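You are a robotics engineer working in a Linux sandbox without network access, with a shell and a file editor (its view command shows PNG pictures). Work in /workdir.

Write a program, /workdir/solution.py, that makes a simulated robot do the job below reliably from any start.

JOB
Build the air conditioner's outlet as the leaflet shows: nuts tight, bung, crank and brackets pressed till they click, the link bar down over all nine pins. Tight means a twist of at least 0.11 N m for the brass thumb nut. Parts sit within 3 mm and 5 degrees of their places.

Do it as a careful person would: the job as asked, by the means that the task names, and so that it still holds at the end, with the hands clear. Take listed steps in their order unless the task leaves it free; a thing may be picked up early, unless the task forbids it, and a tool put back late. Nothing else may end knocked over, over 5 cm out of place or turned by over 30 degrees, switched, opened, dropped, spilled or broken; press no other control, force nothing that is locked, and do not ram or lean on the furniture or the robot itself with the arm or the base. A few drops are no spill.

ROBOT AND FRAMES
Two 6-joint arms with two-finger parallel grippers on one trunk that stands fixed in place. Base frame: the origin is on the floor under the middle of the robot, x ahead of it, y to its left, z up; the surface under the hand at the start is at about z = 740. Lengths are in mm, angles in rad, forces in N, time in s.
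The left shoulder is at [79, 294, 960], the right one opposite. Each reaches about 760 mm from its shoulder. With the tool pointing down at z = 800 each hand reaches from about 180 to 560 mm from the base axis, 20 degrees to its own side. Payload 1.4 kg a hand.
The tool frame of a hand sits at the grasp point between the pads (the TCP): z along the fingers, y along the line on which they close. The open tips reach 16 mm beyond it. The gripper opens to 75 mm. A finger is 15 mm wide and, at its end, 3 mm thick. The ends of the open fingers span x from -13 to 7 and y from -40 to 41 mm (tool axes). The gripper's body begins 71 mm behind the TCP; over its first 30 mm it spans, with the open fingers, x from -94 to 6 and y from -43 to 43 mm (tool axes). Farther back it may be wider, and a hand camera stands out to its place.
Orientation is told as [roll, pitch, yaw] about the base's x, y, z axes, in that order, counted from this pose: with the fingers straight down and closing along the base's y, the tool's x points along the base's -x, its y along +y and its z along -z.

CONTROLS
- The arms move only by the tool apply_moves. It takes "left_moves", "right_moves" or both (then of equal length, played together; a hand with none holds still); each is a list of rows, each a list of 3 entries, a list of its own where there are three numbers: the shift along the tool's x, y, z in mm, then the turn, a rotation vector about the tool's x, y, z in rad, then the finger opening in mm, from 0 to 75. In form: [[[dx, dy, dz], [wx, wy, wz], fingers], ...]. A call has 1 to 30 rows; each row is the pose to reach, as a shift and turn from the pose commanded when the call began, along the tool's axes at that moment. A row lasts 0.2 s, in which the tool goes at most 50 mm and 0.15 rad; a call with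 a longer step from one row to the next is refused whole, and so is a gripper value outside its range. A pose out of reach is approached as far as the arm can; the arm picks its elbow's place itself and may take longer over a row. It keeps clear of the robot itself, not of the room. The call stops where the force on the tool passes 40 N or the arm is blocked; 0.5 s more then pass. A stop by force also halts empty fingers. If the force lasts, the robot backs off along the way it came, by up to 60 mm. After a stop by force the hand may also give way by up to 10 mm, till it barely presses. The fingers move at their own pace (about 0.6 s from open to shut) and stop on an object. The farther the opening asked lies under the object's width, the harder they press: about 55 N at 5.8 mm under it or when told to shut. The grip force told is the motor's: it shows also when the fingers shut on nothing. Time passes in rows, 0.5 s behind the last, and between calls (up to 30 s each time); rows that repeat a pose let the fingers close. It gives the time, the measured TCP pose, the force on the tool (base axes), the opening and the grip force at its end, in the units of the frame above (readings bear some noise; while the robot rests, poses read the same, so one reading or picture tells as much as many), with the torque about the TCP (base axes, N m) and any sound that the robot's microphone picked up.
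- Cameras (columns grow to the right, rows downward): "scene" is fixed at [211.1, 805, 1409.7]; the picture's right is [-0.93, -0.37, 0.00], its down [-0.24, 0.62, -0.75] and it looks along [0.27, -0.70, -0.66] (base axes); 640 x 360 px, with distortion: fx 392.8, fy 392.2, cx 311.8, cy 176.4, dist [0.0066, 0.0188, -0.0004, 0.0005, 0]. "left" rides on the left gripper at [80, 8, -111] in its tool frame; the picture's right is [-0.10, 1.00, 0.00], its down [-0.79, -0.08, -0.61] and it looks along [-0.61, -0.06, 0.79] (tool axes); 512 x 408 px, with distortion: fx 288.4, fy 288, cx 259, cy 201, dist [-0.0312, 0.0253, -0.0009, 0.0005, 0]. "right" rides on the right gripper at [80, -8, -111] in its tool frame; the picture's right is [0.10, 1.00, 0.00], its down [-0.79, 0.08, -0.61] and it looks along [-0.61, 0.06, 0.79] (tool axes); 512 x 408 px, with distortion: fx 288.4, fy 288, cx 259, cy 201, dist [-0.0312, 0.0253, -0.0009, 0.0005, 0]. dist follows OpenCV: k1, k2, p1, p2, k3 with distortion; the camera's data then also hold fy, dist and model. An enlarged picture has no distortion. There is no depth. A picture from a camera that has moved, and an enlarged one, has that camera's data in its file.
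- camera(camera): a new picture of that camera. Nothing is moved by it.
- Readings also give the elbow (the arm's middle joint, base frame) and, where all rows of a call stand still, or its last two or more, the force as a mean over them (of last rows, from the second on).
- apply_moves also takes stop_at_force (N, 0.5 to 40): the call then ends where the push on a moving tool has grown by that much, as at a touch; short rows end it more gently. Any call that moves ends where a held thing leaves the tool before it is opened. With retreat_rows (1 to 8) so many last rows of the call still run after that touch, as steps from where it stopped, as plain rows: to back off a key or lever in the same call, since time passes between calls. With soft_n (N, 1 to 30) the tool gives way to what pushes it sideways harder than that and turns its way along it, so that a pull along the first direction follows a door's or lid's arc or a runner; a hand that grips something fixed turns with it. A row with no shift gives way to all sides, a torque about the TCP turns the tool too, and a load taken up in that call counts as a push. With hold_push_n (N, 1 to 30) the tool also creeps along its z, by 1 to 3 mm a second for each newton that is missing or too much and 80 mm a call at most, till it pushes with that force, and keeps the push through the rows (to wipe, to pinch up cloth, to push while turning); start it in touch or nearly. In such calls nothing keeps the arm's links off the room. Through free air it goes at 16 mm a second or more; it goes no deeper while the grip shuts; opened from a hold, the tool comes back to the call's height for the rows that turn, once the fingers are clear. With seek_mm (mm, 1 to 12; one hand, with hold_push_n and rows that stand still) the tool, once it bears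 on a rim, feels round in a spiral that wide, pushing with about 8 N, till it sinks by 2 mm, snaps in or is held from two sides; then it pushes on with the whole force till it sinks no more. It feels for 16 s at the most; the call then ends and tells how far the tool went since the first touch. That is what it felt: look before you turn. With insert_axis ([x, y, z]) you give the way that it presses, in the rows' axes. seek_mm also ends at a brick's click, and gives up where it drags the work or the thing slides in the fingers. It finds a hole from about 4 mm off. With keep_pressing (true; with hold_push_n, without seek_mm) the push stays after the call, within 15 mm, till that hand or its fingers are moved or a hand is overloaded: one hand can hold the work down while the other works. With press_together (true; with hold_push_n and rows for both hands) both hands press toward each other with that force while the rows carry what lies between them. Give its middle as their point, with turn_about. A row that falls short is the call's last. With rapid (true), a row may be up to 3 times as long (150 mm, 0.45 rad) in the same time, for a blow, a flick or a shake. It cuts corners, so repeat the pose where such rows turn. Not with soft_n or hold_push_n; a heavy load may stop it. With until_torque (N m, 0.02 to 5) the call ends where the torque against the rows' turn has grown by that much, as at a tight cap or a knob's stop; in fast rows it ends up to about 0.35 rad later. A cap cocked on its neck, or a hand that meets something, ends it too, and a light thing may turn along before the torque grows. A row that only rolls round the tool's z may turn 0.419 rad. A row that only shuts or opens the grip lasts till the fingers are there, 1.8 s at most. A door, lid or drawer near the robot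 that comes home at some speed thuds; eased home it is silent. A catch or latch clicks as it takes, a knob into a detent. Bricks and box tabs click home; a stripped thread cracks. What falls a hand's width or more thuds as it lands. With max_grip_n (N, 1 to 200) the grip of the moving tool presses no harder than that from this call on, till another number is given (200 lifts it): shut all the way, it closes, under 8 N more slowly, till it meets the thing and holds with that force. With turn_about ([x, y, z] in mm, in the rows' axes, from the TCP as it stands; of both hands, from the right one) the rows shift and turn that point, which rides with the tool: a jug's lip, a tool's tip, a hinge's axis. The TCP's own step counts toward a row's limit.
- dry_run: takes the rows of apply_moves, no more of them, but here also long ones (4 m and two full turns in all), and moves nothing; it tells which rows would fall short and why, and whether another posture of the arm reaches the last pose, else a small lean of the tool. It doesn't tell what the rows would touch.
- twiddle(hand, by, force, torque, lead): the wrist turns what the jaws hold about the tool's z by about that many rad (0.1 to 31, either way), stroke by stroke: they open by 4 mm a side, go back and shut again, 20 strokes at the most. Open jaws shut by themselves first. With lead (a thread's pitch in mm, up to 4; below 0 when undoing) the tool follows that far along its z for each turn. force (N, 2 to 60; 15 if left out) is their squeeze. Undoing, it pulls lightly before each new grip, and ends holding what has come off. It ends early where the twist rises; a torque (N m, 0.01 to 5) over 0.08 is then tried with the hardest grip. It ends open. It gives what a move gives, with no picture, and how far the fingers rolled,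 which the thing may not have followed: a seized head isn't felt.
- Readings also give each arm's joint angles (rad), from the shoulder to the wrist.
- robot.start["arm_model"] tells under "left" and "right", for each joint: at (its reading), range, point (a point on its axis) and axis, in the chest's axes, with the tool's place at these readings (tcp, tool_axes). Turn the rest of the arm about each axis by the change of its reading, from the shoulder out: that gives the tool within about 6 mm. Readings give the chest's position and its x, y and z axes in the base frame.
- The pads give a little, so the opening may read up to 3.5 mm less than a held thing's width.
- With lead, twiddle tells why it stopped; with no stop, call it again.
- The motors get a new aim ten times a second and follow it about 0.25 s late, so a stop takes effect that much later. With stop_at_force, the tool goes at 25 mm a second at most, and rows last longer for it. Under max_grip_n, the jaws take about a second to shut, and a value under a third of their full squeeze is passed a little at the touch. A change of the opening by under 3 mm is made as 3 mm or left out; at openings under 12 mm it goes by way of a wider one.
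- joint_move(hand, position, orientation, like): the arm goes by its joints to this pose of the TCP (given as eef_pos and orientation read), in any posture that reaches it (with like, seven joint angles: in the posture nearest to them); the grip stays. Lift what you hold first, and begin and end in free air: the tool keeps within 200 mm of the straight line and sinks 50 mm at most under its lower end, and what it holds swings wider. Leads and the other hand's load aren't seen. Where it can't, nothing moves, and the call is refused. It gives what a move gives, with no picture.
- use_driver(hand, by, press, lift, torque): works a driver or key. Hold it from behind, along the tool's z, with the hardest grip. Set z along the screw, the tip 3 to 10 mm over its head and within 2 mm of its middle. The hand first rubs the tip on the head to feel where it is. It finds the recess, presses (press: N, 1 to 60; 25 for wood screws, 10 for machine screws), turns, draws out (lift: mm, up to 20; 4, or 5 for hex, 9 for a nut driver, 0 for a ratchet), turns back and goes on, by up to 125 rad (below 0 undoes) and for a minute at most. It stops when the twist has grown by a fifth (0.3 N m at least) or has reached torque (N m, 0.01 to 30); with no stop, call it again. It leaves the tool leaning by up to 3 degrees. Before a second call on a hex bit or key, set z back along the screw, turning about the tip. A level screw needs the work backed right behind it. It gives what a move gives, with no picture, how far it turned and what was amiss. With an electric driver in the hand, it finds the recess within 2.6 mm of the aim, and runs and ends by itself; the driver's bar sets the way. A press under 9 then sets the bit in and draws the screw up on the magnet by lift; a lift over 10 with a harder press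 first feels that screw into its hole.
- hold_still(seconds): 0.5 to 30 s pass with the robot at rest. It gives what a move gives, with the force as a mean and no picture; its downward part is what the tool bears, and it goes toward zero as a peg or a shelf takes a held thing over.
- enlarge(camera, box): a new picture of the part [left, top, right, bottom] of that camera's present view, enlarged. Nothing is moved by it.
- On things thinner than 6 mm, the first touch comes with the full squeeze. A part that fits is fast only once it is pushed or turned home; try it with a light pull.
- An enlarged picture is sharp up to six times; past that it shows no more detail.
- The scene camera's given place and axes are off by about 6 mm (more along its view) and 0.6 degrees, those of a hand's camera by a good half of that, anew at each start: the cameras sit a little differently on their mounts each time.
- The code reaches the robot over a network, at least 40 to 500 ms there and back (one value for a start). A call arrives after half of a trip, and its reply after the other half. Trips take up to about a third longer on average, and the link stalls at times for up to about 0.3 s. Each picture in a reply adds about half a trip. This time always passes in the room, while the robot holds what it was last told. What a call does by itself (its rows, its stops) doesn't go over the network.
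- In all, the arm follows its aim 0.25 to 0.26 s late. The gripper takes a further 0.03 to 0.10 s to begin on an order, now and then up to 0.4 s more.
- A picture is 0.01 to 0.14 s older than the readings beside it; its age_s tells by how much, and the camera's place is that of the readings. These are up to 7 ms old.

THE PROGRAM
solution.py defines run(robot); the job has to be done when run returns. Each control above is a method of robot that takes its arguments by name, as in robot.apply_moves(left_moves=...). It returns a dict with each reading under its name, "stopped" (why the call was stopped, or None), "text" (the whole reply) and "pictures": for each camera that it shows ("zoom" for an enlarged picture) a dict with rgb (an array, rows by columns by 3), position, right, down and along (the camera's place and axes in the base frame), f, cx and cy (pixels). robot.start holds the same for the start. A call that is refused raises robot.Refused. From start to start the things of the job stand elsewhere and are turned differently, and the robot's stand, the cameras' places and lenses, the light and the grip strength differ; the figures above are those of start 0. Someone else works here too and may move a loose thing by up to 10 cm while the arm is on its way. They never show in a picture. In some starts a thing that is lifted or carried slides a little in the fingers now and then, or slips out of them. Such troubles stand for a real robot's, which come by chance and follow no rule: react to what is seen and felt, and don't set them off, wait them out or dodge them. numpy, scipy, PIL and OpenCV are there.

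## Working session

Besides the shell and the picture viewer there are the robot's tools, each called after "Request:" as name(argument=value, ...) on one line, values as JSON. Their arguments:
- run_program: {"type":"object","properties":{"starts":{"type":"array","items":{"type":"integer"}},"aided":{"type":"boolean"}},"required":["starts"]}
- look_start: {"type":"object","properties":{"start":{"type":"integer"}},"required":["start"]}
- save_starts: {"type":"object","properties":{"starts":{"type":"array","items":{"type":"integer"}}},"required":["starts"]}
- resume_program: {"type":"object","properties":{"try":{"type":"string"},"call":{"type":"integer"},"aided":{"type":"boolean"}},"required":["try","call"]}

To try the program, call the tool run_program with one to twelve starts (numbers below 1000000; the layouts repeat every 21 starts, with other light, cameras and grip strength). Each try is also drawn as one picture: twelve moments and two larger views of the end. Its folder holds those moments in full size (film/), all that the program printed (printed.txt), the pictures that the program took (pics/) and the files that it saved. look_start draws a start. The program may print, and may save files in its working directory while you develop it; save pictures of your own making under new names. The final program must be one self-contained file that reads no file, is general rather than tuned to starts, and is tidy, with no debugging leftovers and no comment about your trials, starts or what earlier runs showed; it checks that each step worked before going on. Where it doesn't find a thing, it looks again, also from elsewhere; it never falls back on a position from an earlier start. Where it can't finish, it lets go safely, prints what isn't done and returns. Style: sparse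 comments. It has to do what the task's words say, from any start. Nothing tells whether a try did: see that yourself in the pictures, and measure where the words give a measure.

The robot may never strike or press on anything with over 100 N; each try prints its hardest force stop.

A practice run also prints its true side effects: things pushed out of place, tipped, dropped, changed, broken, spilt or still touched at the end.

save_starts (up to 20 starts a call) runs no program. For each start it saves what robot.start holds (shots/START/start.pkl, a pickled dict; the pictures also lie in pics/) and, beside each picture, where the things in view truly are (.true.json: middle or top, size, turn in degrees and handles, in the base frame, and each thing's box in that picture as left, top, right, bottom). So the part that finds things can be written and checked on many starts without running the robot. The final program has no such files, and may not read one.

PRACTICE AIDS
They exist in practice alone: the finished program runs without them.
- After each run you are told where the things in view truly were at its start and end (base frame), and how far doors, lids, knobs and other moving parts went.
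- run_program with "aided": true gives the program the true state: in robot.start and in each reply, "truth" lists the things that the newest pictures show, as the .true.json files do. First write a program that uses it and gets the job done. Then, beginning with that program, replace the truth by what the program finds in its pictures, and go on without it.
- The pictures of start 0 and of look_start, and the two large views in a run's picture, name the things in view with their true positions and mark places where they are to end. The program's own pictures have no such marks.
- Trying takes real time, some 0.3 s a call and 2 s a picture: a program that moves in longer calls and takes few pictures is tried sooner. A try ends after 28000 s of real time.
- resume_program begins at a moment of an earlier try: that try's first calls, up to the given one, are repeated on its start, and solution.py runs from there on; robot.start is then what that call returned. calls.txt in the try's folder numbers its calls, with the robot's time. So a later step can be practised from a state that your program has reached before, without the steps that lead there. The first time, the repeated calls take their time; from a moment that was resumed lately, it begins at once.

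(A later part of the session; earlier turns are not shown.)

```bash
cd /workdir && cat src/job.py
```

```text
# ---------------------------------------------------------------- the job

PARKED = ((220, 500, 990), 30)
FINGER_VIEWS = (((420, 100, 900), -10, 10), ((400, 200, 900), -30, 10), ((440, 40, 900), -20, 20))
SURVEY = (((400, 150, 980), -10, 10), ((480, 40, 1000), -50, 20, 20), ((450, 250, 1000), -60, 10, 10),
          ((400, 170, 990), -80, -10, 10), ((310, 240, 990), -40), ((215, 200, 980), -90),
          ((420, 440, 1010), -80, -20, 10), ((460, 390, 990), 110, -10, -10), ((370, 320, 980), 120, 0, -10),
          ((215, 330, 980), 90))
CLICKING = (BUNG, CRANK, BRACKET)
SNAP_TRAVEL = {BUNG: 4.5, CRANK: 3.0, BRACKET: 3.0}
NUDGES = ((0, 0), (0, 0), (0, 0), (1, 0), (-1, 0), (0, 1), (0, -1), (0, 0))
# Sideways shift and rise, counted from the rim, of a part that feels for its hole.
SPIRAL = ([((0.5 + i / 18) * circle(1, 6)[i % 6], 0.5 - i / 8) for i in range(24)] +
          [(np.zeros(2), z) for z in (-3, -3.7, -4.4, -5, -5.1, -5)])
AXES = np.vstack([np.eye(3), -np.eye(3)])
Task = collections.namedtuple('Task', 'kind seat entry')
TASKS = [Task(kind, seat, entry) for kind, seats, entry in STEPS for seat in seats]


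class Trouble(Exception):
    """Something didn't go as it was meant to."""


def mirrored(hand, p, yaw, pitch=0, roll=0):
    s = SIDE[hand]
    return aimed((p[0], p[1] * s, p[2]), yaw * s, pitch, roll * s)


def surroundings(kind, T, margin):
    box = np.stack(np.meshgrid(*zip(kind.low - margin, kind.high + margin)), -1).reshape(-1, 3)
    return apply(T, box)


def misfit(kind, T, goal):
    """How far the part's foot lies beside its goal and over it, each at worst."""
    foot = level(oblong(kind.low[0], kind.high[0], kind.low[1], kind.high[1]) * (1 if kind in (BAR, LOUVRE) else 0.5), 0)
    d = apply(T, foot) - apply(goal, foot)
    return np.hypot(d[:, 0], d[:, 1]).max(), d[:, 2].max()


def in_place(kind, T, seat):
    d = inv(seat) @ T
    yaw = wrap(heading(d) / DEG, kind.turn) if kind.turn else 0
    beside, over = misfit(kind, d, rot_z(heading(d) - yaw * DEG))
    return beside < 2.7 and over < 2.5 + LEFT_AT[NUT] * (kind is NUT) and abs(yaw) < 4 and tilt(d) < 4.5 * DEG


class Job:
    def __init__(self, robot):
        self.belief = Belief(robot.start)
        self.scene = Scene(self.belief)
        self.planner, self.refused = Planner(self.scene), robot.Refused
        self.arms = {hand: Arm(robot, hand, self.belief) for hand in SIDE}
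        self.busy = sorted(SIDE, key=lambda hand: abs(self.arms[hand].read[1, 3]))

    # ------------------------------------------------------------ getting about

    def use(self, hand):
        """That arm, with the other one out of its way."""
        for other in [h for h in self.busy if h != hand]:
            self.travel(self.arms[other], mirrored(other, *PARKED), 75)
            self.busy.remove(other)
        self.busy = [hand] * (hand is not None)
        return self.arms.get(hand)

    def travel(self, arm, T, opening=None):
        for _ in range(3):
            way = self.planner.way(arm, T, opening or 0)
            if arm.swing(way[:-1]) and arm.swing(way[-1:], 4, opening):
                return arm.trim()
            if arm.held:
                self.check_load(arm)
        raise Trouble('the arm was stopped on its way')

    def go(self, arm, T, step, stir=0, **how):
        if not arm.line(T, step, stir, **how):
            if arm.held:
                self.check_load(arm)
            raise Trouble('the arm was stopped')

    def hover(self, arm, T, step=6, **how):
        self.go(arm, T, step, 6, **how)
        if arm.force[2] < 4:
            arm.trim()

    def hit(self, arm, T):
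        """Brings the tool to T, and rather a little too low than too high."""
        lower = 0.0
        for _ in range(4):
            miss = (arm.pose() - T)[:3, 3]
            if np.hypot(*miss[:2]) < 0.9 and -1.5 < miss[2] < 0.4 + lower / 2:
                return
            lower = np.clip(lower + 0.6 * miss[2], 0, 1.5)
            self.go(arm, raised(T, -lower), 2, 5)

    # ------------------------------------------------------------ looking

    def calibrate(self, arm):
        for view in FINGER_VIEWS:
            self.travel(arm, mirrored(arm.hand, *view), 75)
            views = [arm.look()] + [arm.look(apply(arm.pose(), [(0, y, 4)]), 4) for y in (-38, 38)]
            if self.belief.match_fingers(arm.hand, views):
                return
        raise Trouble('the fingers do not show in their camera')

    def survey(self, first=False):
        views = []
        for hand in sorted(SIDE, key=lambda h: h not in self.busy):
            arm = self.use(hand)
            if first:
                self.calibrate(arm)
            for view in SURVEY:
                self.travel(arm, mirrored(hand, *view), 75)
                views.append(arm.look())
        self.scene.study(views)
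        if self.scene.base is None:
            raise Trouble('the base was not found')

    def approach(self, hand, p, which=0):
        """Brings a camera, if it can be that hand's, close to p."""
        for hand in sorted(SIDE, key=lambda h: h != hand):
            Ts = self.planner.vantages(hand, p)
            if len(Ts):
                arm = self.use(hand)
                self.travel(arm, Ts[min(which * 7, len(Ts) - 1)], 75)
                return arm
        raise Trouble('no camera gets near enough')

    def sight(self, arm, board):
        """Makes sure of where the base or a block lies; says whether it is about where it was."""
        self.belief.loosen(board, (1.5, 1.5, 0, 0, 0, 0.5))
        if self.scene.see(arm.look(), board, 0.62, (8, 8, 0, 0, 0, 3)).good:
            return True
        for view in SURVEY[:4]:
            self.travel(arm, mirrored(arm.hand, *view))
            view = arm.look()
            if self.scene.find_large(board.kind, [view], 0.6) and self.scene.see(view, board, 0.65).good:
                break
        return False

    def expect(self, arm, board):
        if board and not self.sight(arm, board):
            raise Trouble('the %s does not lie as it did' % board.kind.name)

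    def inspect(self, thing, hand):
        """Makes sure where and how a loose part lies."""
        kind = thing.kind
        for which in range(2):
            arm = self.approach(hand, thing.middle(), which)
            view = arm.look()
            self.scene.review(view)
            if thing not in self.scene.things:
                break
            if kind in SMALL:
                view = arm.look(thing.middle() + (kind.radius + 18) * AXES, 4)
            if thing.lodged or kind not in SMALL:
                self.belief.loosen(thing, (2, 2, 0.2, 0.3, 0.3, 4) if kind in SMALL else (4, 4, 1, 0.5, 0.3, 1))
                if self.scene.see(view, thing, 0.7).good:
                    return
            if kind in SMALL and self.scene.examine(view, thing):
                return
        self.scene.mistaken.append((kind, thing.middle()))
        self.scene.forget(thing)
        raise Trouble('the %s is not where it seemed to be' % kind.name)

    def search(self, kind, near):
        """Looks for a missing part, first around the given places."""
        for p in near:
            if not self.scene.loose(kind):
                view = self.approach(nearest_hand(p), p, 3).look()
                self.scene.review(view)
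                if kind not in SMALL:
                    self.scene.find_large(kind, [view], 0.7)
        if not self.scene.loose(kind):
            self.survey()

    def check_load(self, arm, view=None):
        """Sees how the part sits in the fingers now."""
        thing = arm.held
        if arm.dropped or arm.width < arm.grip_width / 2:
            self.belief.reframe(thing, arm.hand, arm.q, arm.pose(), False)
            self.scene.forget(thing)
            arm.held = None
            arm.line(raised(arm.pose(), 30), 8, 2)
            raise Trouble('the %s has slipped out of the fingers' % thing.kind.name)
        view = view or arm.look(surroundings(thing.kind, arm.pose() @ thing.T, 8))
        self.belief.loosen(thing, (0.15, 0.05, 0.15, 0.1, 0.4, 0.1), np.zeros(3))
        self.scene.see(view, thing, 0.5, (3, 0.3, 3, 1, 8, 1))

    def read_seat(self, arm, thing, guess):
        """Where the part sits on the base as this camera sees it, or None if it doesn't show there."""
        base, kind = self.scene.base, thing.kind
        view = arm.look(surroundings(kind, base.T @ guess, 16), 4)
        self.scene.see(view, base, 0.6)
        spread = (1.5, 1.5, 3, 1.5, 1.5, 4 if kind.turn else 0.1) if kind in SMALL else (1.5, 1.5, 3, 2, 0.8, 0.4)
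        self.belief.put(thing, base.T @ guess, spread, base.T, base)
        return inv(base.T) @ thing.T if self.scene.see(view, thing, 0.6).good else None

    def measure(self, hand, thing, guess, seat):
        """The part's pose on the base; a doubtful one is looked at again from elsewhere."""
        sits = None
        for which in range(-1, 3):
            p = apply(self.scene.base.T @ guess, thing.kind.middle)
            if which >= 0 or hand in self.busy and self.arms[hand].sees(p):
                arm = self.arms[hand] if which < 0 else self.approach(hand, p, which)
                seen = self.read_seat(arm, thing, guess) if self.sight(arm, self.scene.base) else None
                if seen is not None and (sits is not None or in_place(thing.kind, seen, seat)):
                    return seen
                sits = sits if seen is None else seen
        return sits

    # ------------------------------------------------------------ picking and placing

    def pick(self, arm, thing, leg):
        kind, grip = thing.kind, thing.T @ leg.G
        opening = self.planner.opening(thing, grip, leg.first_clear)
        clear = apply(thing.T, kind.shape.corners)[:, 2].max() - apply(grip, CLOUD)[:, 2].min() + 5
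        self.travel(arm, raised(grip, clear + 25), min(leg.width + 40, 75))
        for rise in (clear, 0):
            found = self.scene.see(arm.look(surroundings(kind, thing.T, 15), 4), thing, 0.45)
            if found.shown and not found.good:
                raise Trouble('the %s does not lie as it did' % kind.name)
            if rise:
                self.hover(arm, raised(thing.T @ leg.G, rise), 12, opening=opening)
        self.go(arm, thing.T @ leg.G, 5, 6)
        self.scene.see(arm.look(surroundings(kind, thing.T, 8)), thing)
        self.hit(arm, thing.T @ leg.G)
        self.belief.reframe(thing, arm.hand, arm.q, arm.pose(), True)
        arm.held, arm.dropped, thing.lodged = thing, False, False
        arm.fingers(0, max_grip_n=200)
        arm.grip_width = arm.width
        centre = apply(thing.T, leg.centre)
        thing.T = shift(y=-centre[1]) @ thing.T
        self.belief.loosen(thing, (0.4, 0.2, 0.4, 1, 2, 1.5), centre)
        if not -3.6 < arm.width - leg.width < 1.5 or arm.width < 0.7:
            self.release(arm, max(leg.first_clear, arm.width))
            raise Trouble('the fingers did not close on the %s' % kind.name)
        start = arm.pose()
        self.go(arm, raised(start, 14), 3.5)
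        self.go(arm, raised(start, 40), 13, 2)
        self.check_load(arm)

    def release(self, arm, clear):
        thing, T = arm.held, arm.pose()
        self.belief.reframe(thing, arm.hand, arm.q, T, False)
        self.belief.loosen(thing, (1, 1, 2, 2, 2, 2 * bool(thing.kind.turn)))
        arm.held = None
        arm.fingers(self.planner.opening(thing, T, clear), 2)
        arm.line(raised(T, 35), 7, 2)

    def watch(self, arm, anchor, goal):
        """One picture of the held part together with where it is to go."""
        thing = arm.held
        view = arm.look(np.vstack([surroundings(thing.kind, T, 14) for T in (arm.pose() @ thing.T, goal)]), 3.5)
        if anchor:
            self.scene.see(view, anchor, 0.6)
        self.check_load(arm, view)

    def place(self, arm, site, onto):
        """Lowers the held part onto the site, or into it."""
        thing, kind, entry = arm.held, arm.held.kind, site.entry
        seated = site.anchor is self.scene.base
        clicks = seated and kind in CLICKING
        last = SNAP_TRAVEL[kind] if clicks else LEFT_AT[kind] - 0.7 if seated else 0.3

        def goal(rise=0.0, nudge=(0, 0)):
            return self.planner.world(site) @ shift(*nudge, rise) @ onto

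        def aim(*how):
            return goal(*how) @ inv(thing.T)

        def depth():
            with self.belief.trial():
                self.belief.loosen(site.anchor, (2, 2, 3, 1, 1, 1), goal()[:3, 3])
                self.watch(arm, site.anchor, goal())
                return entry - misfit(kind, arm.pose() @ thing.T, goal())[1]

        self.travel(arm, raised(aim(), entry + 25))
        self.expect(arm, site.anchor)
        self.watch(arm, site.anchor, goal())
        if not entry:
            self.hover(arm, raised(aim(), 4), 8)
            return arm.line(raised(aim(), -0.7), 1.5, 3)
        for attempt, nudge in enumerate(NUDGES):
            for _ in range(3):
                command = arm.aim(aim(entry + 3, nudge))
                self.hover(arm, aim(entry + 3, nudge))
                self.watch(arm, site.anchor, goal())
                if gap(command, arm.aim(aim(entry + 3, nudge)))[0] < 1.5:
                    break
            if attempt:
                arm.play([arm.aim(aim(entry + rise, aside + nudge)) for aside, rise in SPIRAL])
            else:
                arm.line(aim(entry - 5, nudge), 1.5, 3)
            sunk = depth()
            if sunk > (0.3 if clicks and kind is BUNG else 3):
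                arm.line(aim(last), 2, 3)
                thing.fast = clicks and arm.press((arm.pose() @ thing.T)[:3, 3], 45, SNAP_TRAVEL[kind] + 1)
                if thing.fast or not clicks:
                    return
            elif kind in SMALL and arm.force[2] > 3 and abs(sunk - 0.3) > 0.6:
                # The part rests on the rim, so it is nearer to the camera or farther from it than it seems.
                self.belief.lift_along_ray(thing, arm.hand, arm.pose(), np.clip(0.6 * (sunk - 0.3), -1, 1))
            self.go(arm, aim(entry + 6), 3)
            self.go(arm, arm.spun(aim(entry + 6), 0.006), 3, 1)
            self.expect(arm, site.anchor)
        raise Trouble('the %s does not go in' % kind.name)

    def put_back(self, arm, home, clear):
        try:
            self.place(arm, home, np.eye(4))
        except Trouble:
            if arm.held:
                height = apply(arm.pose() @ arm.held.T, arm.held.kind.shape.corners)[:, 2].min() - TABLE
                arm.line(raised(arm.pose(), -height), 4, stop_at_force=6)
        if arm.held:
            self.release(arm, clear)

    def carry(self, thing, leg):
        """One pick and place. A part that can't be placed goes back to where it was."""
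        arm, home, site = self.use(leg.hand), self.planner.home(thing), leg.site
        try:
            self.pick(arm, thing, leg)
            arm.clicked = False
            self.place(arm, site, leg.onto)
        except Trouble:
            self.planner.shun(leg)
            if arm.held:
                self.put_back(arm, home, leg.first_clear)
            raise
        self.release(arm, leg.last_clear)
        thing.lodged = site.entry > 0
        if thing.lodged:
            T = self.planner.world(site)
            self.belief.put(thing, T @ leg.onto, (0.5, 0.5, 0.4, 0.4, 0.4, 2), T, site.anchor)

    # ------------------------------------------------------------ nuts

    def tighten(self, nut, seat):
        base = self.scene.base
        plan = self.planner.stroke(nut, apply(base.T @ seat, (0, 0, 9.8)))
        if plan is None:
            raise Trouble('there is no room to turn the nut')
        hand, pitch, pad, first, last = plan
        arm, height = self.use(hand), (nut.seat - seat)[2, 3]

        def stud():
            return apply(base.T @ seat, (0, 0, 0))[:2]

        def grip(yaw, at, lower=0.0):
            return aimed((*at, TABLE + seat[2, 3] + height + 9.8 - lower), yaw, pitch) @ pose(-pad)

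        def sweep(a, b, step):
            return np.linspace(a, b, math.ceil(abs(a - b) / step) + 1)[1:]

        def sight():
            nonlocal height
            self.expect(arm, base)
            sits = self.read_seat(arm, nut, raised(seat, height))
            self.belief.forget(nut)
            if sits is not None:
                height = (sits - seat)[2, 3]
            nut.seat = raised(seat, height)

        self.travel(arm, raised(grip(first, stud()), 25), NUT_OPENING)
        sight()
        turned, at, drift = 0.0, None, np.zeros(2)
        while turned < 3600:
            self.hover(arm, grip(first, stud()), 5)
            sight()
            self.hit(arm, grip(first, stud()))
            arm.fingers(0, max_grip_n=20)
            # A stroke that dragged the base is steered the other way next time.
            drift = np.clip(drift + 0.6 * (stud() - at), -3, 3) if turned else drift
            at = stud()
            free = arm.play([arm.aim(grip(yaw, at - drift * (first - yaw) / (first - last), (first - yaw) / 360))
                             for yaw in sweep(first, last, 7)], until_torque=0.09)
            now = first - wrap(first - heading(arm.pose() @ DOWN) / DEG - 90, 360) - 90
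            turned += first - now
            if not free and height < 1.8:
                arm.fingers(0, max_grip_n=200)
                rows = [joints(hand, arm.aim(grip(yaw, at))) for yaw in sweep(now, max(now - 60, last), 2.5)]
                point = vec(*at, TABLE + seat[2, 3])
                rows = [forward(hand, q + 12 * min(i / 3, 1) * arm.leverage(q, point) * self.belief.flex(hand)) for i, q in enumerate(rows)]
                if rows and not arm.play(rows, until_torque=0.2):
                    arm.fingers(NUT_OPENING, 2, max_grip_n=200)
                    arm.line(raised(arm.pose(), 30), 8, 2)
                    sight()
                    nut.fast = True
                    return
                now = max(now - 60, last)
            height -= (first - now) / 360
            arm.fingers(NUT_OPENING)
            arm.play([arm.aim(grip(yaw, stud())) for yaw in sweep(now, first, 8)])
        raise Trouble('the nut does not come tight')

    # ------------------------------------------------------------ steps

    def occupant(self, task):
        return next((t for t in self.scene.all(task.kind) if t.seat is not None and gap(t.seat, task.seat)[0] < 12), None)

    def done(self, task):
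        thing = self.occupant(task)
        return thing is not None and (thing.fast or task.kind not in CLICKING + (NUT,))

    def target(self, task):
        """The task's seat; the crank's follows the motor, which has some play on its studs."""
        motor = self.occupant(TASKS[1])
        if task.kind is CRANK and motor:
            self.settle(nearest_hand(motor.middle()), motor, motor.seat, motor.seat)
            return shift(*motor.seat[:2, 3], task.seat[2, 3])
        return task.seat

    def settle(self, hand, thing, guess, seat):
        """Measures a part on the base, and counts it as fitted or as loose."""
        thing.seat = guess
        sits = self.measure(hand, thing, guess, seat)
        held_fast = thing.fast or thing.kind is MOTOR and any(nut.fast for nut in self.scene.all(NUT))
        if not held_fast and (sits is None or not in_place(thing.kind, sits, seat)):
            thing.seat, thing.lodged = None, sits is not None
            self.belief.put(thing, self.scene.base.T @ (guess if sits is None else sits), (1, 1, 1, 1, 1, 2), on=self.scene.base)
            raise Trouble('the %s does not sit in its place' % thing.kind.name)
        thing.seat = guess if sits is None else sits
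        self.belief.forget(thing)

    def choose(self, kind, goal):
        """The loose part that is easiest to bring there, and a hand to look at it."""
        options = []
        for thing in self.scene.loose(kind):
            leg = self.planner.leg(thing, goal, detours=False)
            far = gap(thing.T, self.planner.world(goal))[0]
            options.append(((leg.cost if leg else 50) + far / 500, thing, leg.hand if leg else nearest_hand(thing.middle())))
        return min(options, key=lambda o: o[0])[1:]

    def fit(self, task):
        kind, thing, near, troubles = task.kind, None, [], 0
        goal = Site(self.target(task), self.scene.base, task.entry, 0)
        spare = [t.seat for t in TASKS if t.kind is kind and t is not task and not self.occupant(t)]
        self.planner.shunned.clear()
        for _ in range(14):
            try:
                if kind is NUT and self.occupant(task):
                    self.tighten(self.occupant(task), task.seat)
                if self.done(task) or troubles > 5:
                    break
                if thing not in self.scene.things:
                    self.search(kind, near)
                    if not self.scene.loose(kind):
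                        break
                    thing, hand = self.choose(kind, goal)
                near = [thing.middle()]
                self.inspect(thing, hand)
                leg = self.planner.leg(thing, goal, spare)
                if leg is None:
                    raise Trouble('no grip reaches the %s and its place' % kind.name)
                hand = leg.hand
                try:
                    self.carry(thing, leg)
                finally:
                    near.insert(0, vec(*thing.middle()[:2], TABLE))
                if leg.site is goal:
                    self.settle(hand, thing, raised(goal.T @ leg.onto, LEFT_AT[NUT] * (kind is NUT)), task.seat)
            except Trouble as trouble:
                print('again:', trouble)
                troubles += 1
        return self.done(task)

    def recheck(self, kind):
        """Parts that only stand in their holes may have been turned or lifted since."""
        for task in [t for t in TASKS if t.kind is kind]:
            thing = self.occupant(task)
            try:
                self.settle(self.busy[0], thing, thing.seat, task.seat)
            except Trouble as trouble:
                print('again:', trouble)
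                if not self.fit(task):
                    return False
        return True

    def run(self):
        try:
            self.use(None)
            self.survey(True)
            for task in TASKS:
                if task.kind is BAR and not self.recheck(VANE) or not self.fit(task):
                    break
        except (Trouble, self.refused) as trouble:
            print('stopped:', trouble)
        for task in TASKS:
            if not self.done(task):
                print('not done:', task.kind.name)
        self.use(None)


def run(robot):
    Job(robot).run()
```

```bash
cd /workdir && cat src/plan.py
```

```text
# ---------------------------------------------------------------- room for the gripper

def skin(rings, step):
    """Points on the sides of a solid."""
    pts = []
    for a, b in zip(rings, rings[1:]):
        for t in np.linspace(0, 1, int(np.linalg.norm(b - a, axis=1).max() / step) + 2):
            ring = a + (b - a) * t
            for p, q in zip(ring, np.roll(ring, -1, 0)):
                pts += list(np.linspace(p, q, int(np.linalg.norm(q - p) / step) + 1, endpoint=False))
    return np.array(pts)


def gripper_cloud():
    """Points on the shut gripper, the side that each opens to, and the grade of berth that it needs."""
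    groups = [(skin(s, (4, 7, 12)[i % 3]), 1 - 2 * (i // 3), i % 3) for i, s in enumerate(finger_solids(0))]
    bulk = [block(-96, 8, -46, 46, -92, -52), block(-96, 8, -1, 1, -53, -52), block(-75, -13, -30, 30, -195, -92),
            [level(oblong(62, 86, -22, 22), -103), level(oblong(66, 98, -22, 22), -122), level(oblong(40, 80, -22, 22), -150)],
            block(0, 60, -8, 8, -128, -116)]
    groups += [(skin(s, 15), 0, 2) for s in bulk]
    return (np.vstack([g[0] for g in groups]).astype(np.float32),
            *(np.concatenate([np.full(len(g[0]), g[k]) for g in groups]) for k in (1, 2)))


CLOUD, CLOUD_SIDE, CLOUD_GRADE = gripper_cloud()
BERTHS = ((1, 0.8), (3, 2.5), (6, 7), (14, 22), (26, 28))


class Relief:
    """The height of what stands at each place, grown by each berth (sideways, upwards)."""

    def __init__(self, things, low=(-100, -760), high=(1020, 820), floor=TABLE, extra=None):
        self.low = vec(*low)
        self.height = np.full(tuple(np.subtract(high, low)), floor, np.float32)
        for shape, T, grow in things:
            for rings, (normals, offsets) in zip(shape.solids, shape.hulls):
                normals = normals @ T[:3, :3].T
                self.add(apply(T, np.vstack(rings)), normals, offsets + normals @ T[:3, 3], grow)
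            if shape is PARTS_BLOCK.shape:
                i, j = self.cells(apply(T, (*MOTOR_HOLE, 0)))
                cv2.circle(self.height, (int(j), int(i)), 14, TABLE + 4, -1)
        if extra is not None:
            self.height = np.maximum(self.height, extra(self))
        grown, maps, last = self.height, [], 0
        for aside, above in BERTHS:
            grown, last = cv2.dilate(grown, disc(aside - last)), aside
            maps.append(grown + above)
        self.maps = np.array(maps)

    def add(self, corners, normals, offsets, grow):
        at = np.clip(np.floor(corners[:, :2].min(0) - self.low - grow - 1), 0, None).astype(int)
        to = np.clip(np.ceil(corners[:, :2].max(0) - self.low + grow + 2), 0, None).astype(int)
        part = self.height[at[0]:to[0], at[1]:to[1]]
        if part.size:
            mask = np.zeros(part.shape, np.uint8)
            cv2.fillConvexPoly(mask, cv2.convexHull(np.int32((corners[:, :2] - self.low - at)[:, ::-1] * 16)), 1, shift=4)
            top, roofs = np.full(part.shape, -1e4, np.float32), normals[:, 2] > 0.3
            planes = (offsets[roofs] - (np.argwhere(mask) + self.low + at) @ normals[roofs, :2].T) / normals[roofs, 2]
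            top[mask > 0] = planes.min(1, initial=corners[:, 2].max())
            np.maximum(part, cv2.dilate(top, disc(grow)), part)

    def cells(self, pts):
        i = np.clip((pts[..., :2] - (self.low - 0.5).astype(np.float32)).astype(np.int32), 0, np.array(self.height.shape) - 1)
        return i[..., 0], i[..., 1]

    def over(self, pts, grade):
        """How far the lowest of the points lies over its berth."""
        return (pts[..., 2] - self.maps[(grade,) + self.cells(pts)]).min(-1)

    def room(self, Ts, openings, more=0, least=0):
        """The same for the gripper at each of the tool poses."""
        out = np.zeros(len(Ts))
        grade = np.clip(CLOUD_GRADE + more, least, len(BERTHS) - 1)
        for i in range(0, len(Ts), 500):
            T = Ts[i:i + 500].astype(np.float32)
            half = (np.broadcast_to(openings, len(Ts))[i:i + 500, None, None] * CLOUD_SIDE[:, None] / 2).astype(np.float32)
            out[i:i + 500] = self.over(CLOUD @ T[:, :3, :3].transpose(0, 2, 1) + T[:, None, :3, 3] + half * T[:, None, :3, 1], grade)
        return out


# ---------------------------------------------------------------- grips

ALL_ROUND = range(0, 180, 15)
STANDING, LYING = np.eye(4), rot_y(math.pi / 2)
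PADS = (((0, 0, 8.5), 0.0), ((1, 0, 12.5), 0.3), ((3, 0, 14), 0.8))
# Where a part can be held: the point between the pads, about how wide it is there,
# the headings of the closing line in the given axes, and a cost.
HOLDS = {
    BUNG: [((0, 0, 13.5), 17, STANDING, [90], 0)],
    NUT: [((0, 0, 9.8), 19.8, STANDING, [90], 0)],
    MOTOR: [((0, 0, z), 28.2, STANDING, range(60, 121, 10), c) for z, c in ((11, 0), (15.5, 0.6))] +
           [((0, 0, 27.5), 5, STANDING, ALL_ROUND, 2)],
    CRANK: [((0, 0, z), 13, STANDING, (0, 30, 60, 84, 96, 120, 150), 0) for z in (13, 17, 21, 29)] + [((0, 0, 17.5), 35, LYING, [0], 2)] +
           [((x, 7.55, 32), 28.1, STANDING, [90], 1.2 + abs(x) / 3) for x in (-1, 0, 1)],
    BRACKET: [((x, 0, z), 30, STANDING, [90], abs(x) / 5) for x in (-2, 0, 2) for z in (19, 28)] +
             [((0, y, z), 11.8, STANDING, [0], c) for y, z, c in ((0, 18, 0), (10, 28, 0.5), (-10, 28, 0.5))] +
             [((x, y * s, z), w, LYING, [90 + a * s for a in angles], 2) for x in (-1.5, 1.5) for s in (1, -1)
              for y, z, w, angles in ((0, 22.6, 38.5, (30, 40)), (2.6, 18.2, 41.5, (53, 63)), (7, 17.5, 35, (90,)))],
    VANE: [((0, y, z), 2.5, STANDING, [0], abs(y) / 30) for y, z in ((2, 46), (-3, 42), (-8, 40), (-13, 38))] +
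          [((0, 17, 61), 4.4, STANDING, ALL_ROUND, 1.2), ((0, -1.7, 34), 46.2, STANDING, [90], 2.5)],
    BAR: [((x, 0, z), w, STANDING, [a], c + abs(x) / 45) for x in (-111.5, -31.5, 48.5)
          for z, w, a, c in ((6, 13.9, 90, 0), (9, 23.4, 0, 0.6), (10, 23.4, 0, 1))],
    LOUVRE: [((x, 0, 1), 42, STANDING, [90], abs(x) / 40) for x in range(-100, 101, 5)]}
SPARES = (14.0, 9.0, 6.0, 4.5)
NUT_OPENING = 29.0
# How far over its seat a part may be when the fingers open.
LEFT_AT = {BUNG: 0.0, MOTOR: 1.5, NUT: 5.0, CRANK: 0.0, VANE: 1.0, BAR: 1.0, BRACKET: 0.0, LOUVRE: 1.0}


class Grips:
    """Every way to hold a kind of part, as tool poses in the part's axes."""

    def __init__(self, kind):
        self.kind, self._clear = kind, {}
        rows = []
        for centre, nominal, axes, headings, cost in HOLDS[kind]:
            pts = kind.shape.points[np.linalg.norm(kind.shape.points - centre, axis=1) < 130]
            for yaw in [a - 90 + flip for a in headings for flip in (0, 180)[:2 if kind.turn == 360 else 1]]:
                for pitch in sorted({*range(-180, 180, 10), -135, -45, 45, 135}) if kind in SMALL else range(-50, 51, 5):
                    for pad, extra in PADS:
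                        G = pose(centre) @ axes @ aimed((0, 0, 0), yaw, pitch) @ pose(-vec(*pad))
                        local = apply(inv(G), pts)
                        low, high = self.shut(local[np.abs(local[:, 1]) < nominal / 2 + 25])
                        if abs(high - low - nominal) < 1.2:
                            G = G @ shift(y=(low + high) / 2)
                            span = 2 * np.abs(local[:, 1] - (low + high) / 2).max()
                            rows.append((G, high - low, span, apply(G, pad), cost + extra))
        self.G, self.width, self.span, self.centre, self.cost = map(np.array, zip(*rows))

    @staticmethod
    def shut(pts):
        """Where the two pads meet these points, if they do so well inside their rims and nothing else is met."""
        x, y, z = pts.T
        depth = (-54, -33, -11.4, 16)
        rim = np.minimum(np.minimum(16 - z, 7 - x), (x - np.interp(z, depth, (-96, -49, -26, -5.5))) * 0.8)
        pad = (rim > 1.2) & (z > -11)
        if not pad.any():
            return 0, 0
        low, high = y[pad].min(), y[pad].max()
        out = np.maximum(low - y, y - high)
        met = (rim > -0.6) & (z > -95) & (out > np.interp(z, (-50, -49, -33, -11.4), (-99, 3, 2, 0.5)))
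        return (0, 0) if met.any() else (low, high)

    def clear(self, T):
        """For each grip, the width that the fingers must open past to come down over the part at T; inf if none will do."""
        key = tuple(np.round(T[2, :3], 2))
        if key not in self._clear:
            R = pose(R=T[:3, :3])
            Ts, clear = R @ self.G, np.full(len(self.G), np.inf)
            own = Relief([(self.kind.shape, R, 0)], (-240, -240), (240, 240), -1000)
            for widths in (self.width, self.span):
                k = np.flatnonzero((Ts[:, 2, 2] < -0.3) & (np.abs(Ts[:, 2, 1]) < 0.3) & (clear == np.inf) & (widths < 62))
                k = k[own.room(Ts[k], widths[k] + SPARES[2]) > 0]
                clear[k] = widths[k]
            self._clear[key] = clear
        return self._clear[key]


def upright(kind, T):
    """A round part's pose, spun so that its x leans up as far as it can."""
    return T @ rot_z(math.atan2(T[2, 1], T[2, 0])) if kind.turn == 0 and abs(T[2, 2]) < 0.95 else T


def likenesses(kind):
    return [rot_z(a * DEG) for a in range(0, 360, kind.turn or 15)]


Site = collections.namedtuple('Site', 'T anchor entry cost')
Leg = collections.namedtuple('Leg', 'hand G width centre site onto cost first_clear last_clear index')


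class Planner:
    """Finds grips, places to change the grip at, and ways through the air."""

    def __init__(self, scene):
        self.scene, self.belief, self.grips, self.shunned = scene, scene.belief, {}, []
        feet = Shape([rod(64, 800, 1400, root(hand)[:2]) for hand in SIDE], step=500)
        self.body = Relief([(BEAM, np.eye(4), 0), (feet, np.eye(4), 0)], high=(200, 820), floor=0)

    def relief(self, but=None):
        things = [(BEAM, np.eye(4), 0)]
        for t in sorted(self.scene.standing(but), key=lambda t: t.kind not in BOARDS):
            known = t.seat is not None or t in self.belief.things
            things.append((t.kind.shape, t.T, 8 if t.kind is LEAFLET else 0 if known else 4))
        return Relief(things, extra=self.strange)

    def spread(self, relief, grid):
        """A map on the scene's coarse grid, brought to the relief's."""
        M = np.array([[CELL, 0, GRID_Y[0] - relief.low[1]], [0, CELL, GRID_X[0] - relief.low[0]]])
        return cv2.warpAffine(grid.astype(np.uint8), M, relief.height.shape[::-1]) > 0

    def strange(self, relief):
        """Things that are no part of the job are given a hand's width."""
        return TABLE + np.float32(45) * self.spread(relief, self.scene.strange)

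    def postures(self, hand, Ts):
        x = self.belief.x[self.belief.part(hand)]
        return joints(hand, inv(about(root(hand), x[Belief.ROOT])) @ Ts) - x[:6]

    def reach(self, hand, Ts, rise=45):
        return np.minimum(slack(self.postures(hand, Ts)), slack(self.postures(hand, raised(Ts, rise))))

    def allowed(self, hand, Ts, openings):
        """Whether the robot, which goes by its own readings, takes these poses to be clear of its body."""
        ok = Ts[:, 0, 3] > 340
        k = np.flatnonzero(~ok)
        if len(k):
            read = np.array([forward(hand, q) for q in self.postures(hand, Ts[k])])
            ok[k] = self.body.room(read, np.broadcast_to(openings, len(Ts))[k], least=2) > 0
        return ok

    def price(self, relief, hand, Ts, widths, clears, weight=1.0):
        """What it costs to hold something with each of these tool poses; inf where it can't be done."""
        ease = self.reach(hand, Ts)
        cost = weight * (np.arccos(np.clip(-Ts[:, 2, 2], -1, 1)) / 0.75) ** 2 + 8 * np.maximum(0.16 - ease, 0)
        cost[ease < 0.045] = np.inf
        for openings, more, fine in ((clears + SPARES[3], 0, np.inf), (widths, 0, np.inf), (clears + SPARES[2], 0, 1.0),
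                                     (clears + SPARES[0], 0, 0.5), (clears + SPARES[1], 1, 0.7)):
            k = np.flatnonzero(cost < np.inf)
            cost[k[relief.room(Ts[k], openings[k], more) < 0]] += fine
        k = np.flatnonzero(cost < np.inf)
        cost[k[~self.allowed(hand, Ts[k], clears[k] + SPARES[0])]] = np.inf
        return cost

    def prices(self, relief, kind, T, only=None, weight=1.0):
        """For each hand and grip, the price with the part at T and which likeness of it has that."""
        grips, like = self.grips[kind], np.array(likenesses(kind))
        cost = np.full((len(SIDE), len(grips.G), len(like)), np.inf)
        clears = np.array([grips.clear(T @ S) for S in like]).T
        for h, hand in enumerate(SIDE):
            g, s = np.nonzero((clears < np.inf) & (True if only is None else only[h][:, None]))
            if len(g) and shoulder_distance(hand, T[:3, 3]) < 800:
                cost[h, g, s] = self.price(relief, hand, T @ like[s] @ grips.G[g], grips.width[g], clears[g, s], weight)
        return cost.min(2), cost.argmin(2)

    def opening(self, thing, T, clear):
        """How wide the fingers may open around the part with the tool at T."""
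        relief = self.relief(thing)
        return min(clear + next((s for s in SPARES if relief.room(T[None], clear + s)[0] > 0), SPARES[-1]), 75)

    def way(self, arm, goal, opening):
        """Postures that lead up, across and down to the goal."""
        relief, hand, widest = self.relief(), arm.hand, max(opening, arm.width)

        def room(Ts):
            over = relief.room(Ts, widest, 4)
            if arm.held:
                load = apply(arm.held.T, arm.held.kind.shape.points[::5])
                over = np.minimum(over, relief.over(load @ Ts[:, :3, :3].transpose(0, 2, 1) + Ts[:, None, :3, 3], 4))
            return over

        def within(q):
            return np.clip(q, Q_LOW + 0.035, Q_HIGH - 0.035)

        ends = np.array([arm.pose(), goal])
        up, down = ([within(joints(hand, arm.aim(raised(T, rise)))) for rise in np.linspace(0, need, math.ceil(need / 25) + 1)]
                    for T, need in zip(ends, np.clip(-room(ends), 0, 150)))
        best = None
        for back, out in ((0, 0), (0.1, 0), (0, 0.25), (0.2, 0), (0.1, 0.45), (0.35, 0), (0.3, 0.45), (0.5, 0)):
            across = within(np.linspace(up[-1], down[-1], 24) - vec(0, back, out, -out / 2, 0, 0))
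            read = np.array([forward(hand, q) for q in across])
            true = read @ np.array([self.belief.error(hand, q) for q in across])
            worst = min(room(true).min() + 8, self.body.room(read, widest, least=2).min())
            if slack(across).min() > -0.01 and (best is None or worst > best[0]):
                best = worst, list(across[[0, -1]]) * bool(back + out)
                if worst > 0:
                    break
        return up[1:] + (best[1] if best else []) + down[::-1]

    def vantages(self, hand, p):
        """Tool poses from which the camera has a close, free view of p, the best first."""
        relief, eye = self.relief(), self.belief.mount(hand)[:3, 3]
        rows = [(aimed(p, yaw, pitch) @ pose(-vec(*spot)), cost + abs(pitch - 15) / 40)
                for spot, cost in (((15, 0, 70), 0), ((20, 0, 130), 0.7), ((60, 0, 200), 1.8))
                for yaw in range(-180, 180, 20) for pitch in range(-20, 61, 10)]
        Ts, cost = map(np.array, zip(*rows))
        q = self.postures(hand, Ts)
        cost += 0.25 * np.abs(q[:, 5]) + 8 * np.maximum(0.2 - slack(q), 0)
        ok = slack(q) > 0.08
        ok[ok] = relief.room(Ts[ok], 75, 3) > 0
        ok[ok] = self.allowed(hand, Ts[ok], 85)
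        rays = p + ((Ts[:, :3, :3] @ eye + Ts[:, :3, 3]) - p)[:, None] * np.linspace(0.2, 1, 25)[:, None]
        cost += 2 * (relief.over(rays, 3) < -22)
        return Ts[ok][np.argsort(cost[ok])]

    def touch(self, thing, point, opening):
        """The hand and the most upright tool pose that put the fingertips on the point."""
        relief = self.relief(thing)
        yaws = range(-180, 180, 15) if not opening else [heading(thing.T) / DEG + a for a in (0, 180)]
        Ts = np.array([aimed(point, yaw, pitch) @ shift(-1 - pitch / 12, 0, -16) for yaw in yaws for pitch in range(-30, 51, 5)])
        cost = [self.price(relief, hand, Ts, *np.full((2, len(Ts)), opening)) for hand in SIDE]
        h, i = np.unravel_index(np.argmin(cost), np.shape(cost))
        return (list(SIDE)[h], Ts[i]) if cost[h][i] < np.inf else (None, None)

    def stroke(self, nut, centre):
        """The hand, pitch, pad point and the two yaws of the longest clockwise stroke about centre."""
        relief, yaws, best = self.relief(nut), np.arange(-360, 360, 5), (0, None)
        for hand in [h for h in SIDE if shoulder_distance(h, centre) < 760]:
            for pitch in range(0, 51, 5):
                for pad, extra in PADS:
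                    Ts = np.array([aimed(centre, yaw, pitch) @ pose(-vec(*pad)) for yaw in yaws[:72]])
                    ok = self.reach(hand, Ts, 25) > 0.07
                    ok[ok] = relief.room(Ts[ok], NUT_OPENING) > 0
                    edges = np.flatnonzero(np.diff(np.concatenate([[0], ok, ok, [0]]))).reshape(-1, 2)
                    for first, end in edges:
                        worth = min(yaws[end - 1] - yaws[first], 180) - 1.5 * pitch - 30 * extra + 200
                        if worth > best[0] and end - first > 5:
                            middle, half = (yaws[end - 1] + yaws[first]) / 2, min(yaws[end - 1] - yaws[first], 180) / 2
                            best = worth, (hand, pitch, vec(*pad), middle + half, middle - half)
        return best[1]

    def clearings(self, relief, radius):
        """Flat, free spots before each arm and between them."""
        height = relief.height
        edge = cv2.dilate(height, disc(1)) > cv2.erode(height, disc(1)) + 0.3
        fit_for = self.spread(relief, self.scene.bare) & (height == TABLE)
        for thing in self.scene.things:
            if thing.kind in BOARDS:
                fit_for |= np.abs(height - thing.T[2, 3] - BOARDS[thing.kind]) < 0.4
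                for x, y, r, _ in HOLLOWS.get(thing.kind, ()):
                    i, j = relief.cells(apply(thing.T, (x, y, 0)))
                    edge[i - r:i + r, j - r:j + r] = True
        free = cv2.distanceTransform((fit_for & ~edge).astype(np.uint8), cv2.DIST_L2, 3)
        away = cv2.distanceTransform((height < TABLE + 24).astype(np.uint8), cv2.DIST_L2, 3)
        cells = np.argwhere((free > radius)[::4, ::4]) * 4
        worth = np.minimum(free, radius + 15)[tuple(cells.T)] + 0.5 * np.minimum(away, 110)[tuple(cells.T)]
        spots = []
        for wish in [(x, y * s) for x, y in ((330, 300), (450, 300), (330, 70), (450, 70)) for s in (1, -1)] * bool(len(cells)):
            i, j = cells[(worth - 0.4 * np.linalg.norm(cells + relief.low - wish, axis=1)).argmax()]
            spot = vec(*(relief.low + (i, j)), height[i, j])
            spots += [spot] * all(np.linalg.norm(spot - s) > 40 for s in spots)
        return spots

    def sites(self, relief, thing, spare_seats):
        """Where the part could be set down to be taken anew."""
        kind, sites = thing.kind, []
        yaws = [rot_z(a * DEG) for a in range(0, 360, 30)]
        if kind is VANE:
            holes = [(b, shift(x, y, 5)) for b in self.scene.all(VANE_BLOCK) for x, y in VANE_NESTS]
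            for anchor, at in holes + [(self.scene.base, seat) for seat in spare_seats]:
                sites += [Site(at @ yaw, anchor, 10, 0.5) for yaw in yaws]
        if kind is BRACKET:
            sites += [Site(shift(115, y, 4.7) @ rot_z(math.pi / 2), b, 10.3, 0.3) for b in self.scene.all(PARTS_BLOCK) for y in (-25, 25)]
        rests = kind.rests[{CRANK: slice(1, 3), BRACKET: slice(1, 2), MOTOR: slice(1), BUNG: slice(2), NUT: slice(2)}.get(kind, slice(0))]
        level = pose(R=upright(kind, thing.T)[:3, :3])
        if kind in SMALL and level[2, 2] < 0.7 and all(np.linalg.norm(level[2, :3] - r[2, :3]) > 0.15 for r in rests):
            rests = rests + [kind.set_down(level)]
        for spot in self.clearings(relief, 0.6 * kind.radius + 4) if rests else ():
            for rest in rests:
                stands = rest[2, 2] > 0.7
                sites += [Site(pose(spot) @ yaw @ rest, None, 0, 0.5 if stands or kind.turn else 3)
                          for yaw in yaws[:(kind.turn // 30 or 1) if stands else None]]
        pts = kind.shape.points[::3]
        return [s for s in sites for p in [apply(self.world(s), pts)]
                if relief.over(p[p[:, 2] > p[:, 2].min() + s.entry + 3.5], 1) > 0]

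    def home(self, thing):
        """The site at which the part lies now."""
        board = next((t for t, inside in self.scene.beneath(thing.middle()) if inside > 0), None)
        if board is None or board.kind is RACK:
            return Site(thing.T, None, 0, 0)
        depth = TABLE + BOARDS[board.kind] - apply(thing.T, thing.kind.shape.corners)[:, 2].min()
        return Site(inv(board.T) @ thing.T, board, depth * (depth > 5 and thing.T[2, 2] > 0.98), 0)

    @staticmethod
    def world(site):
        return site.T if site.anchor is None else site.anchor.T @ site.T

    def shun(self, leg):
        """A grip that has failed, and those much like it, cost more from now on."""
        self.shunned.append(leg.index)

    def leg(self, thing, goal, spare_seats=(), detours=True):
        """The first pick and place of the cheapest way to bring the part to the goal."""
        kind, relief = thing.kind, self.relief(thing)
        if kind not in self.grips:
            self.grips[kind] = Grips(kind)
        grips, like = self.grips[kind], likenesses(kind)
        now, end = upright(kind, thing.T), self.world(goal)
        first, first_like = self.prices(relief, kind, now)
        last, last_like = self.prices(relief, kind, raised(end, LEFT_AT[kind]), weight=2.0)
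        carry = grips.cost + 2.5 + np.zeros((len(SIDE), 1))
        for h, g in self.shunned:
            carry[h] += 0.8 * (np.abs(grips.G - grips.G[g])[:, :3, :3].max((1, 2)) < 0.1)
        total, sites, there = [first + carry + last], [goal], [last_like]
        if total[0].min() > 9 and detours and first.min() < np.inf and last.min() < np.inf:
            between = self.sites(relief, thing, spare_seats)
            for only in (np.isfinite(first) | np.isfinite(last), None):
                if between and min(t.min() for t in total) > (9 if only is not None else 18):
                    cost, which = map(np.array, zip(*[self.prices(relief, kind, self.world(s), only) for s in between]))
                    fee = np.array([s.cost + sum(gap(self.world(s), T)[0] for T in (now, end)) / 700 for s in between])[:, None, None]
                    onward = (cost + carry + last).min((1, 2), keepdims=True) + fee
                    for _ in range(2 * (only is None)):
                        onward = np.minimum(onward, (cost + carry + (cost + onward).min(0)).min((1, 2), keepdims=True) + fee)
                    total, sites, there = total + list(first + carry + cost + onward), sites + between, there + list(which)
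        s, h, g = np.unravel_index(np.argmin(total), np.shape(total))
        if total[s][h, g] == np.inf:
            return None
        S, onto = inv(thing.T) @ now @ like[first_like[h, g]], like[there[s][h, g]]
        return Leg(list(SIDE)[h], S @ grips.G[g], grips.width[g], apply(S, grips.centre[g]), sites[s], onto @ inv(S),
                   total[s][h, g], grips.clear(thing.T @ S)[g], grips.clear(self.world(sites[s]) @ onto)[g], (h, g))
```

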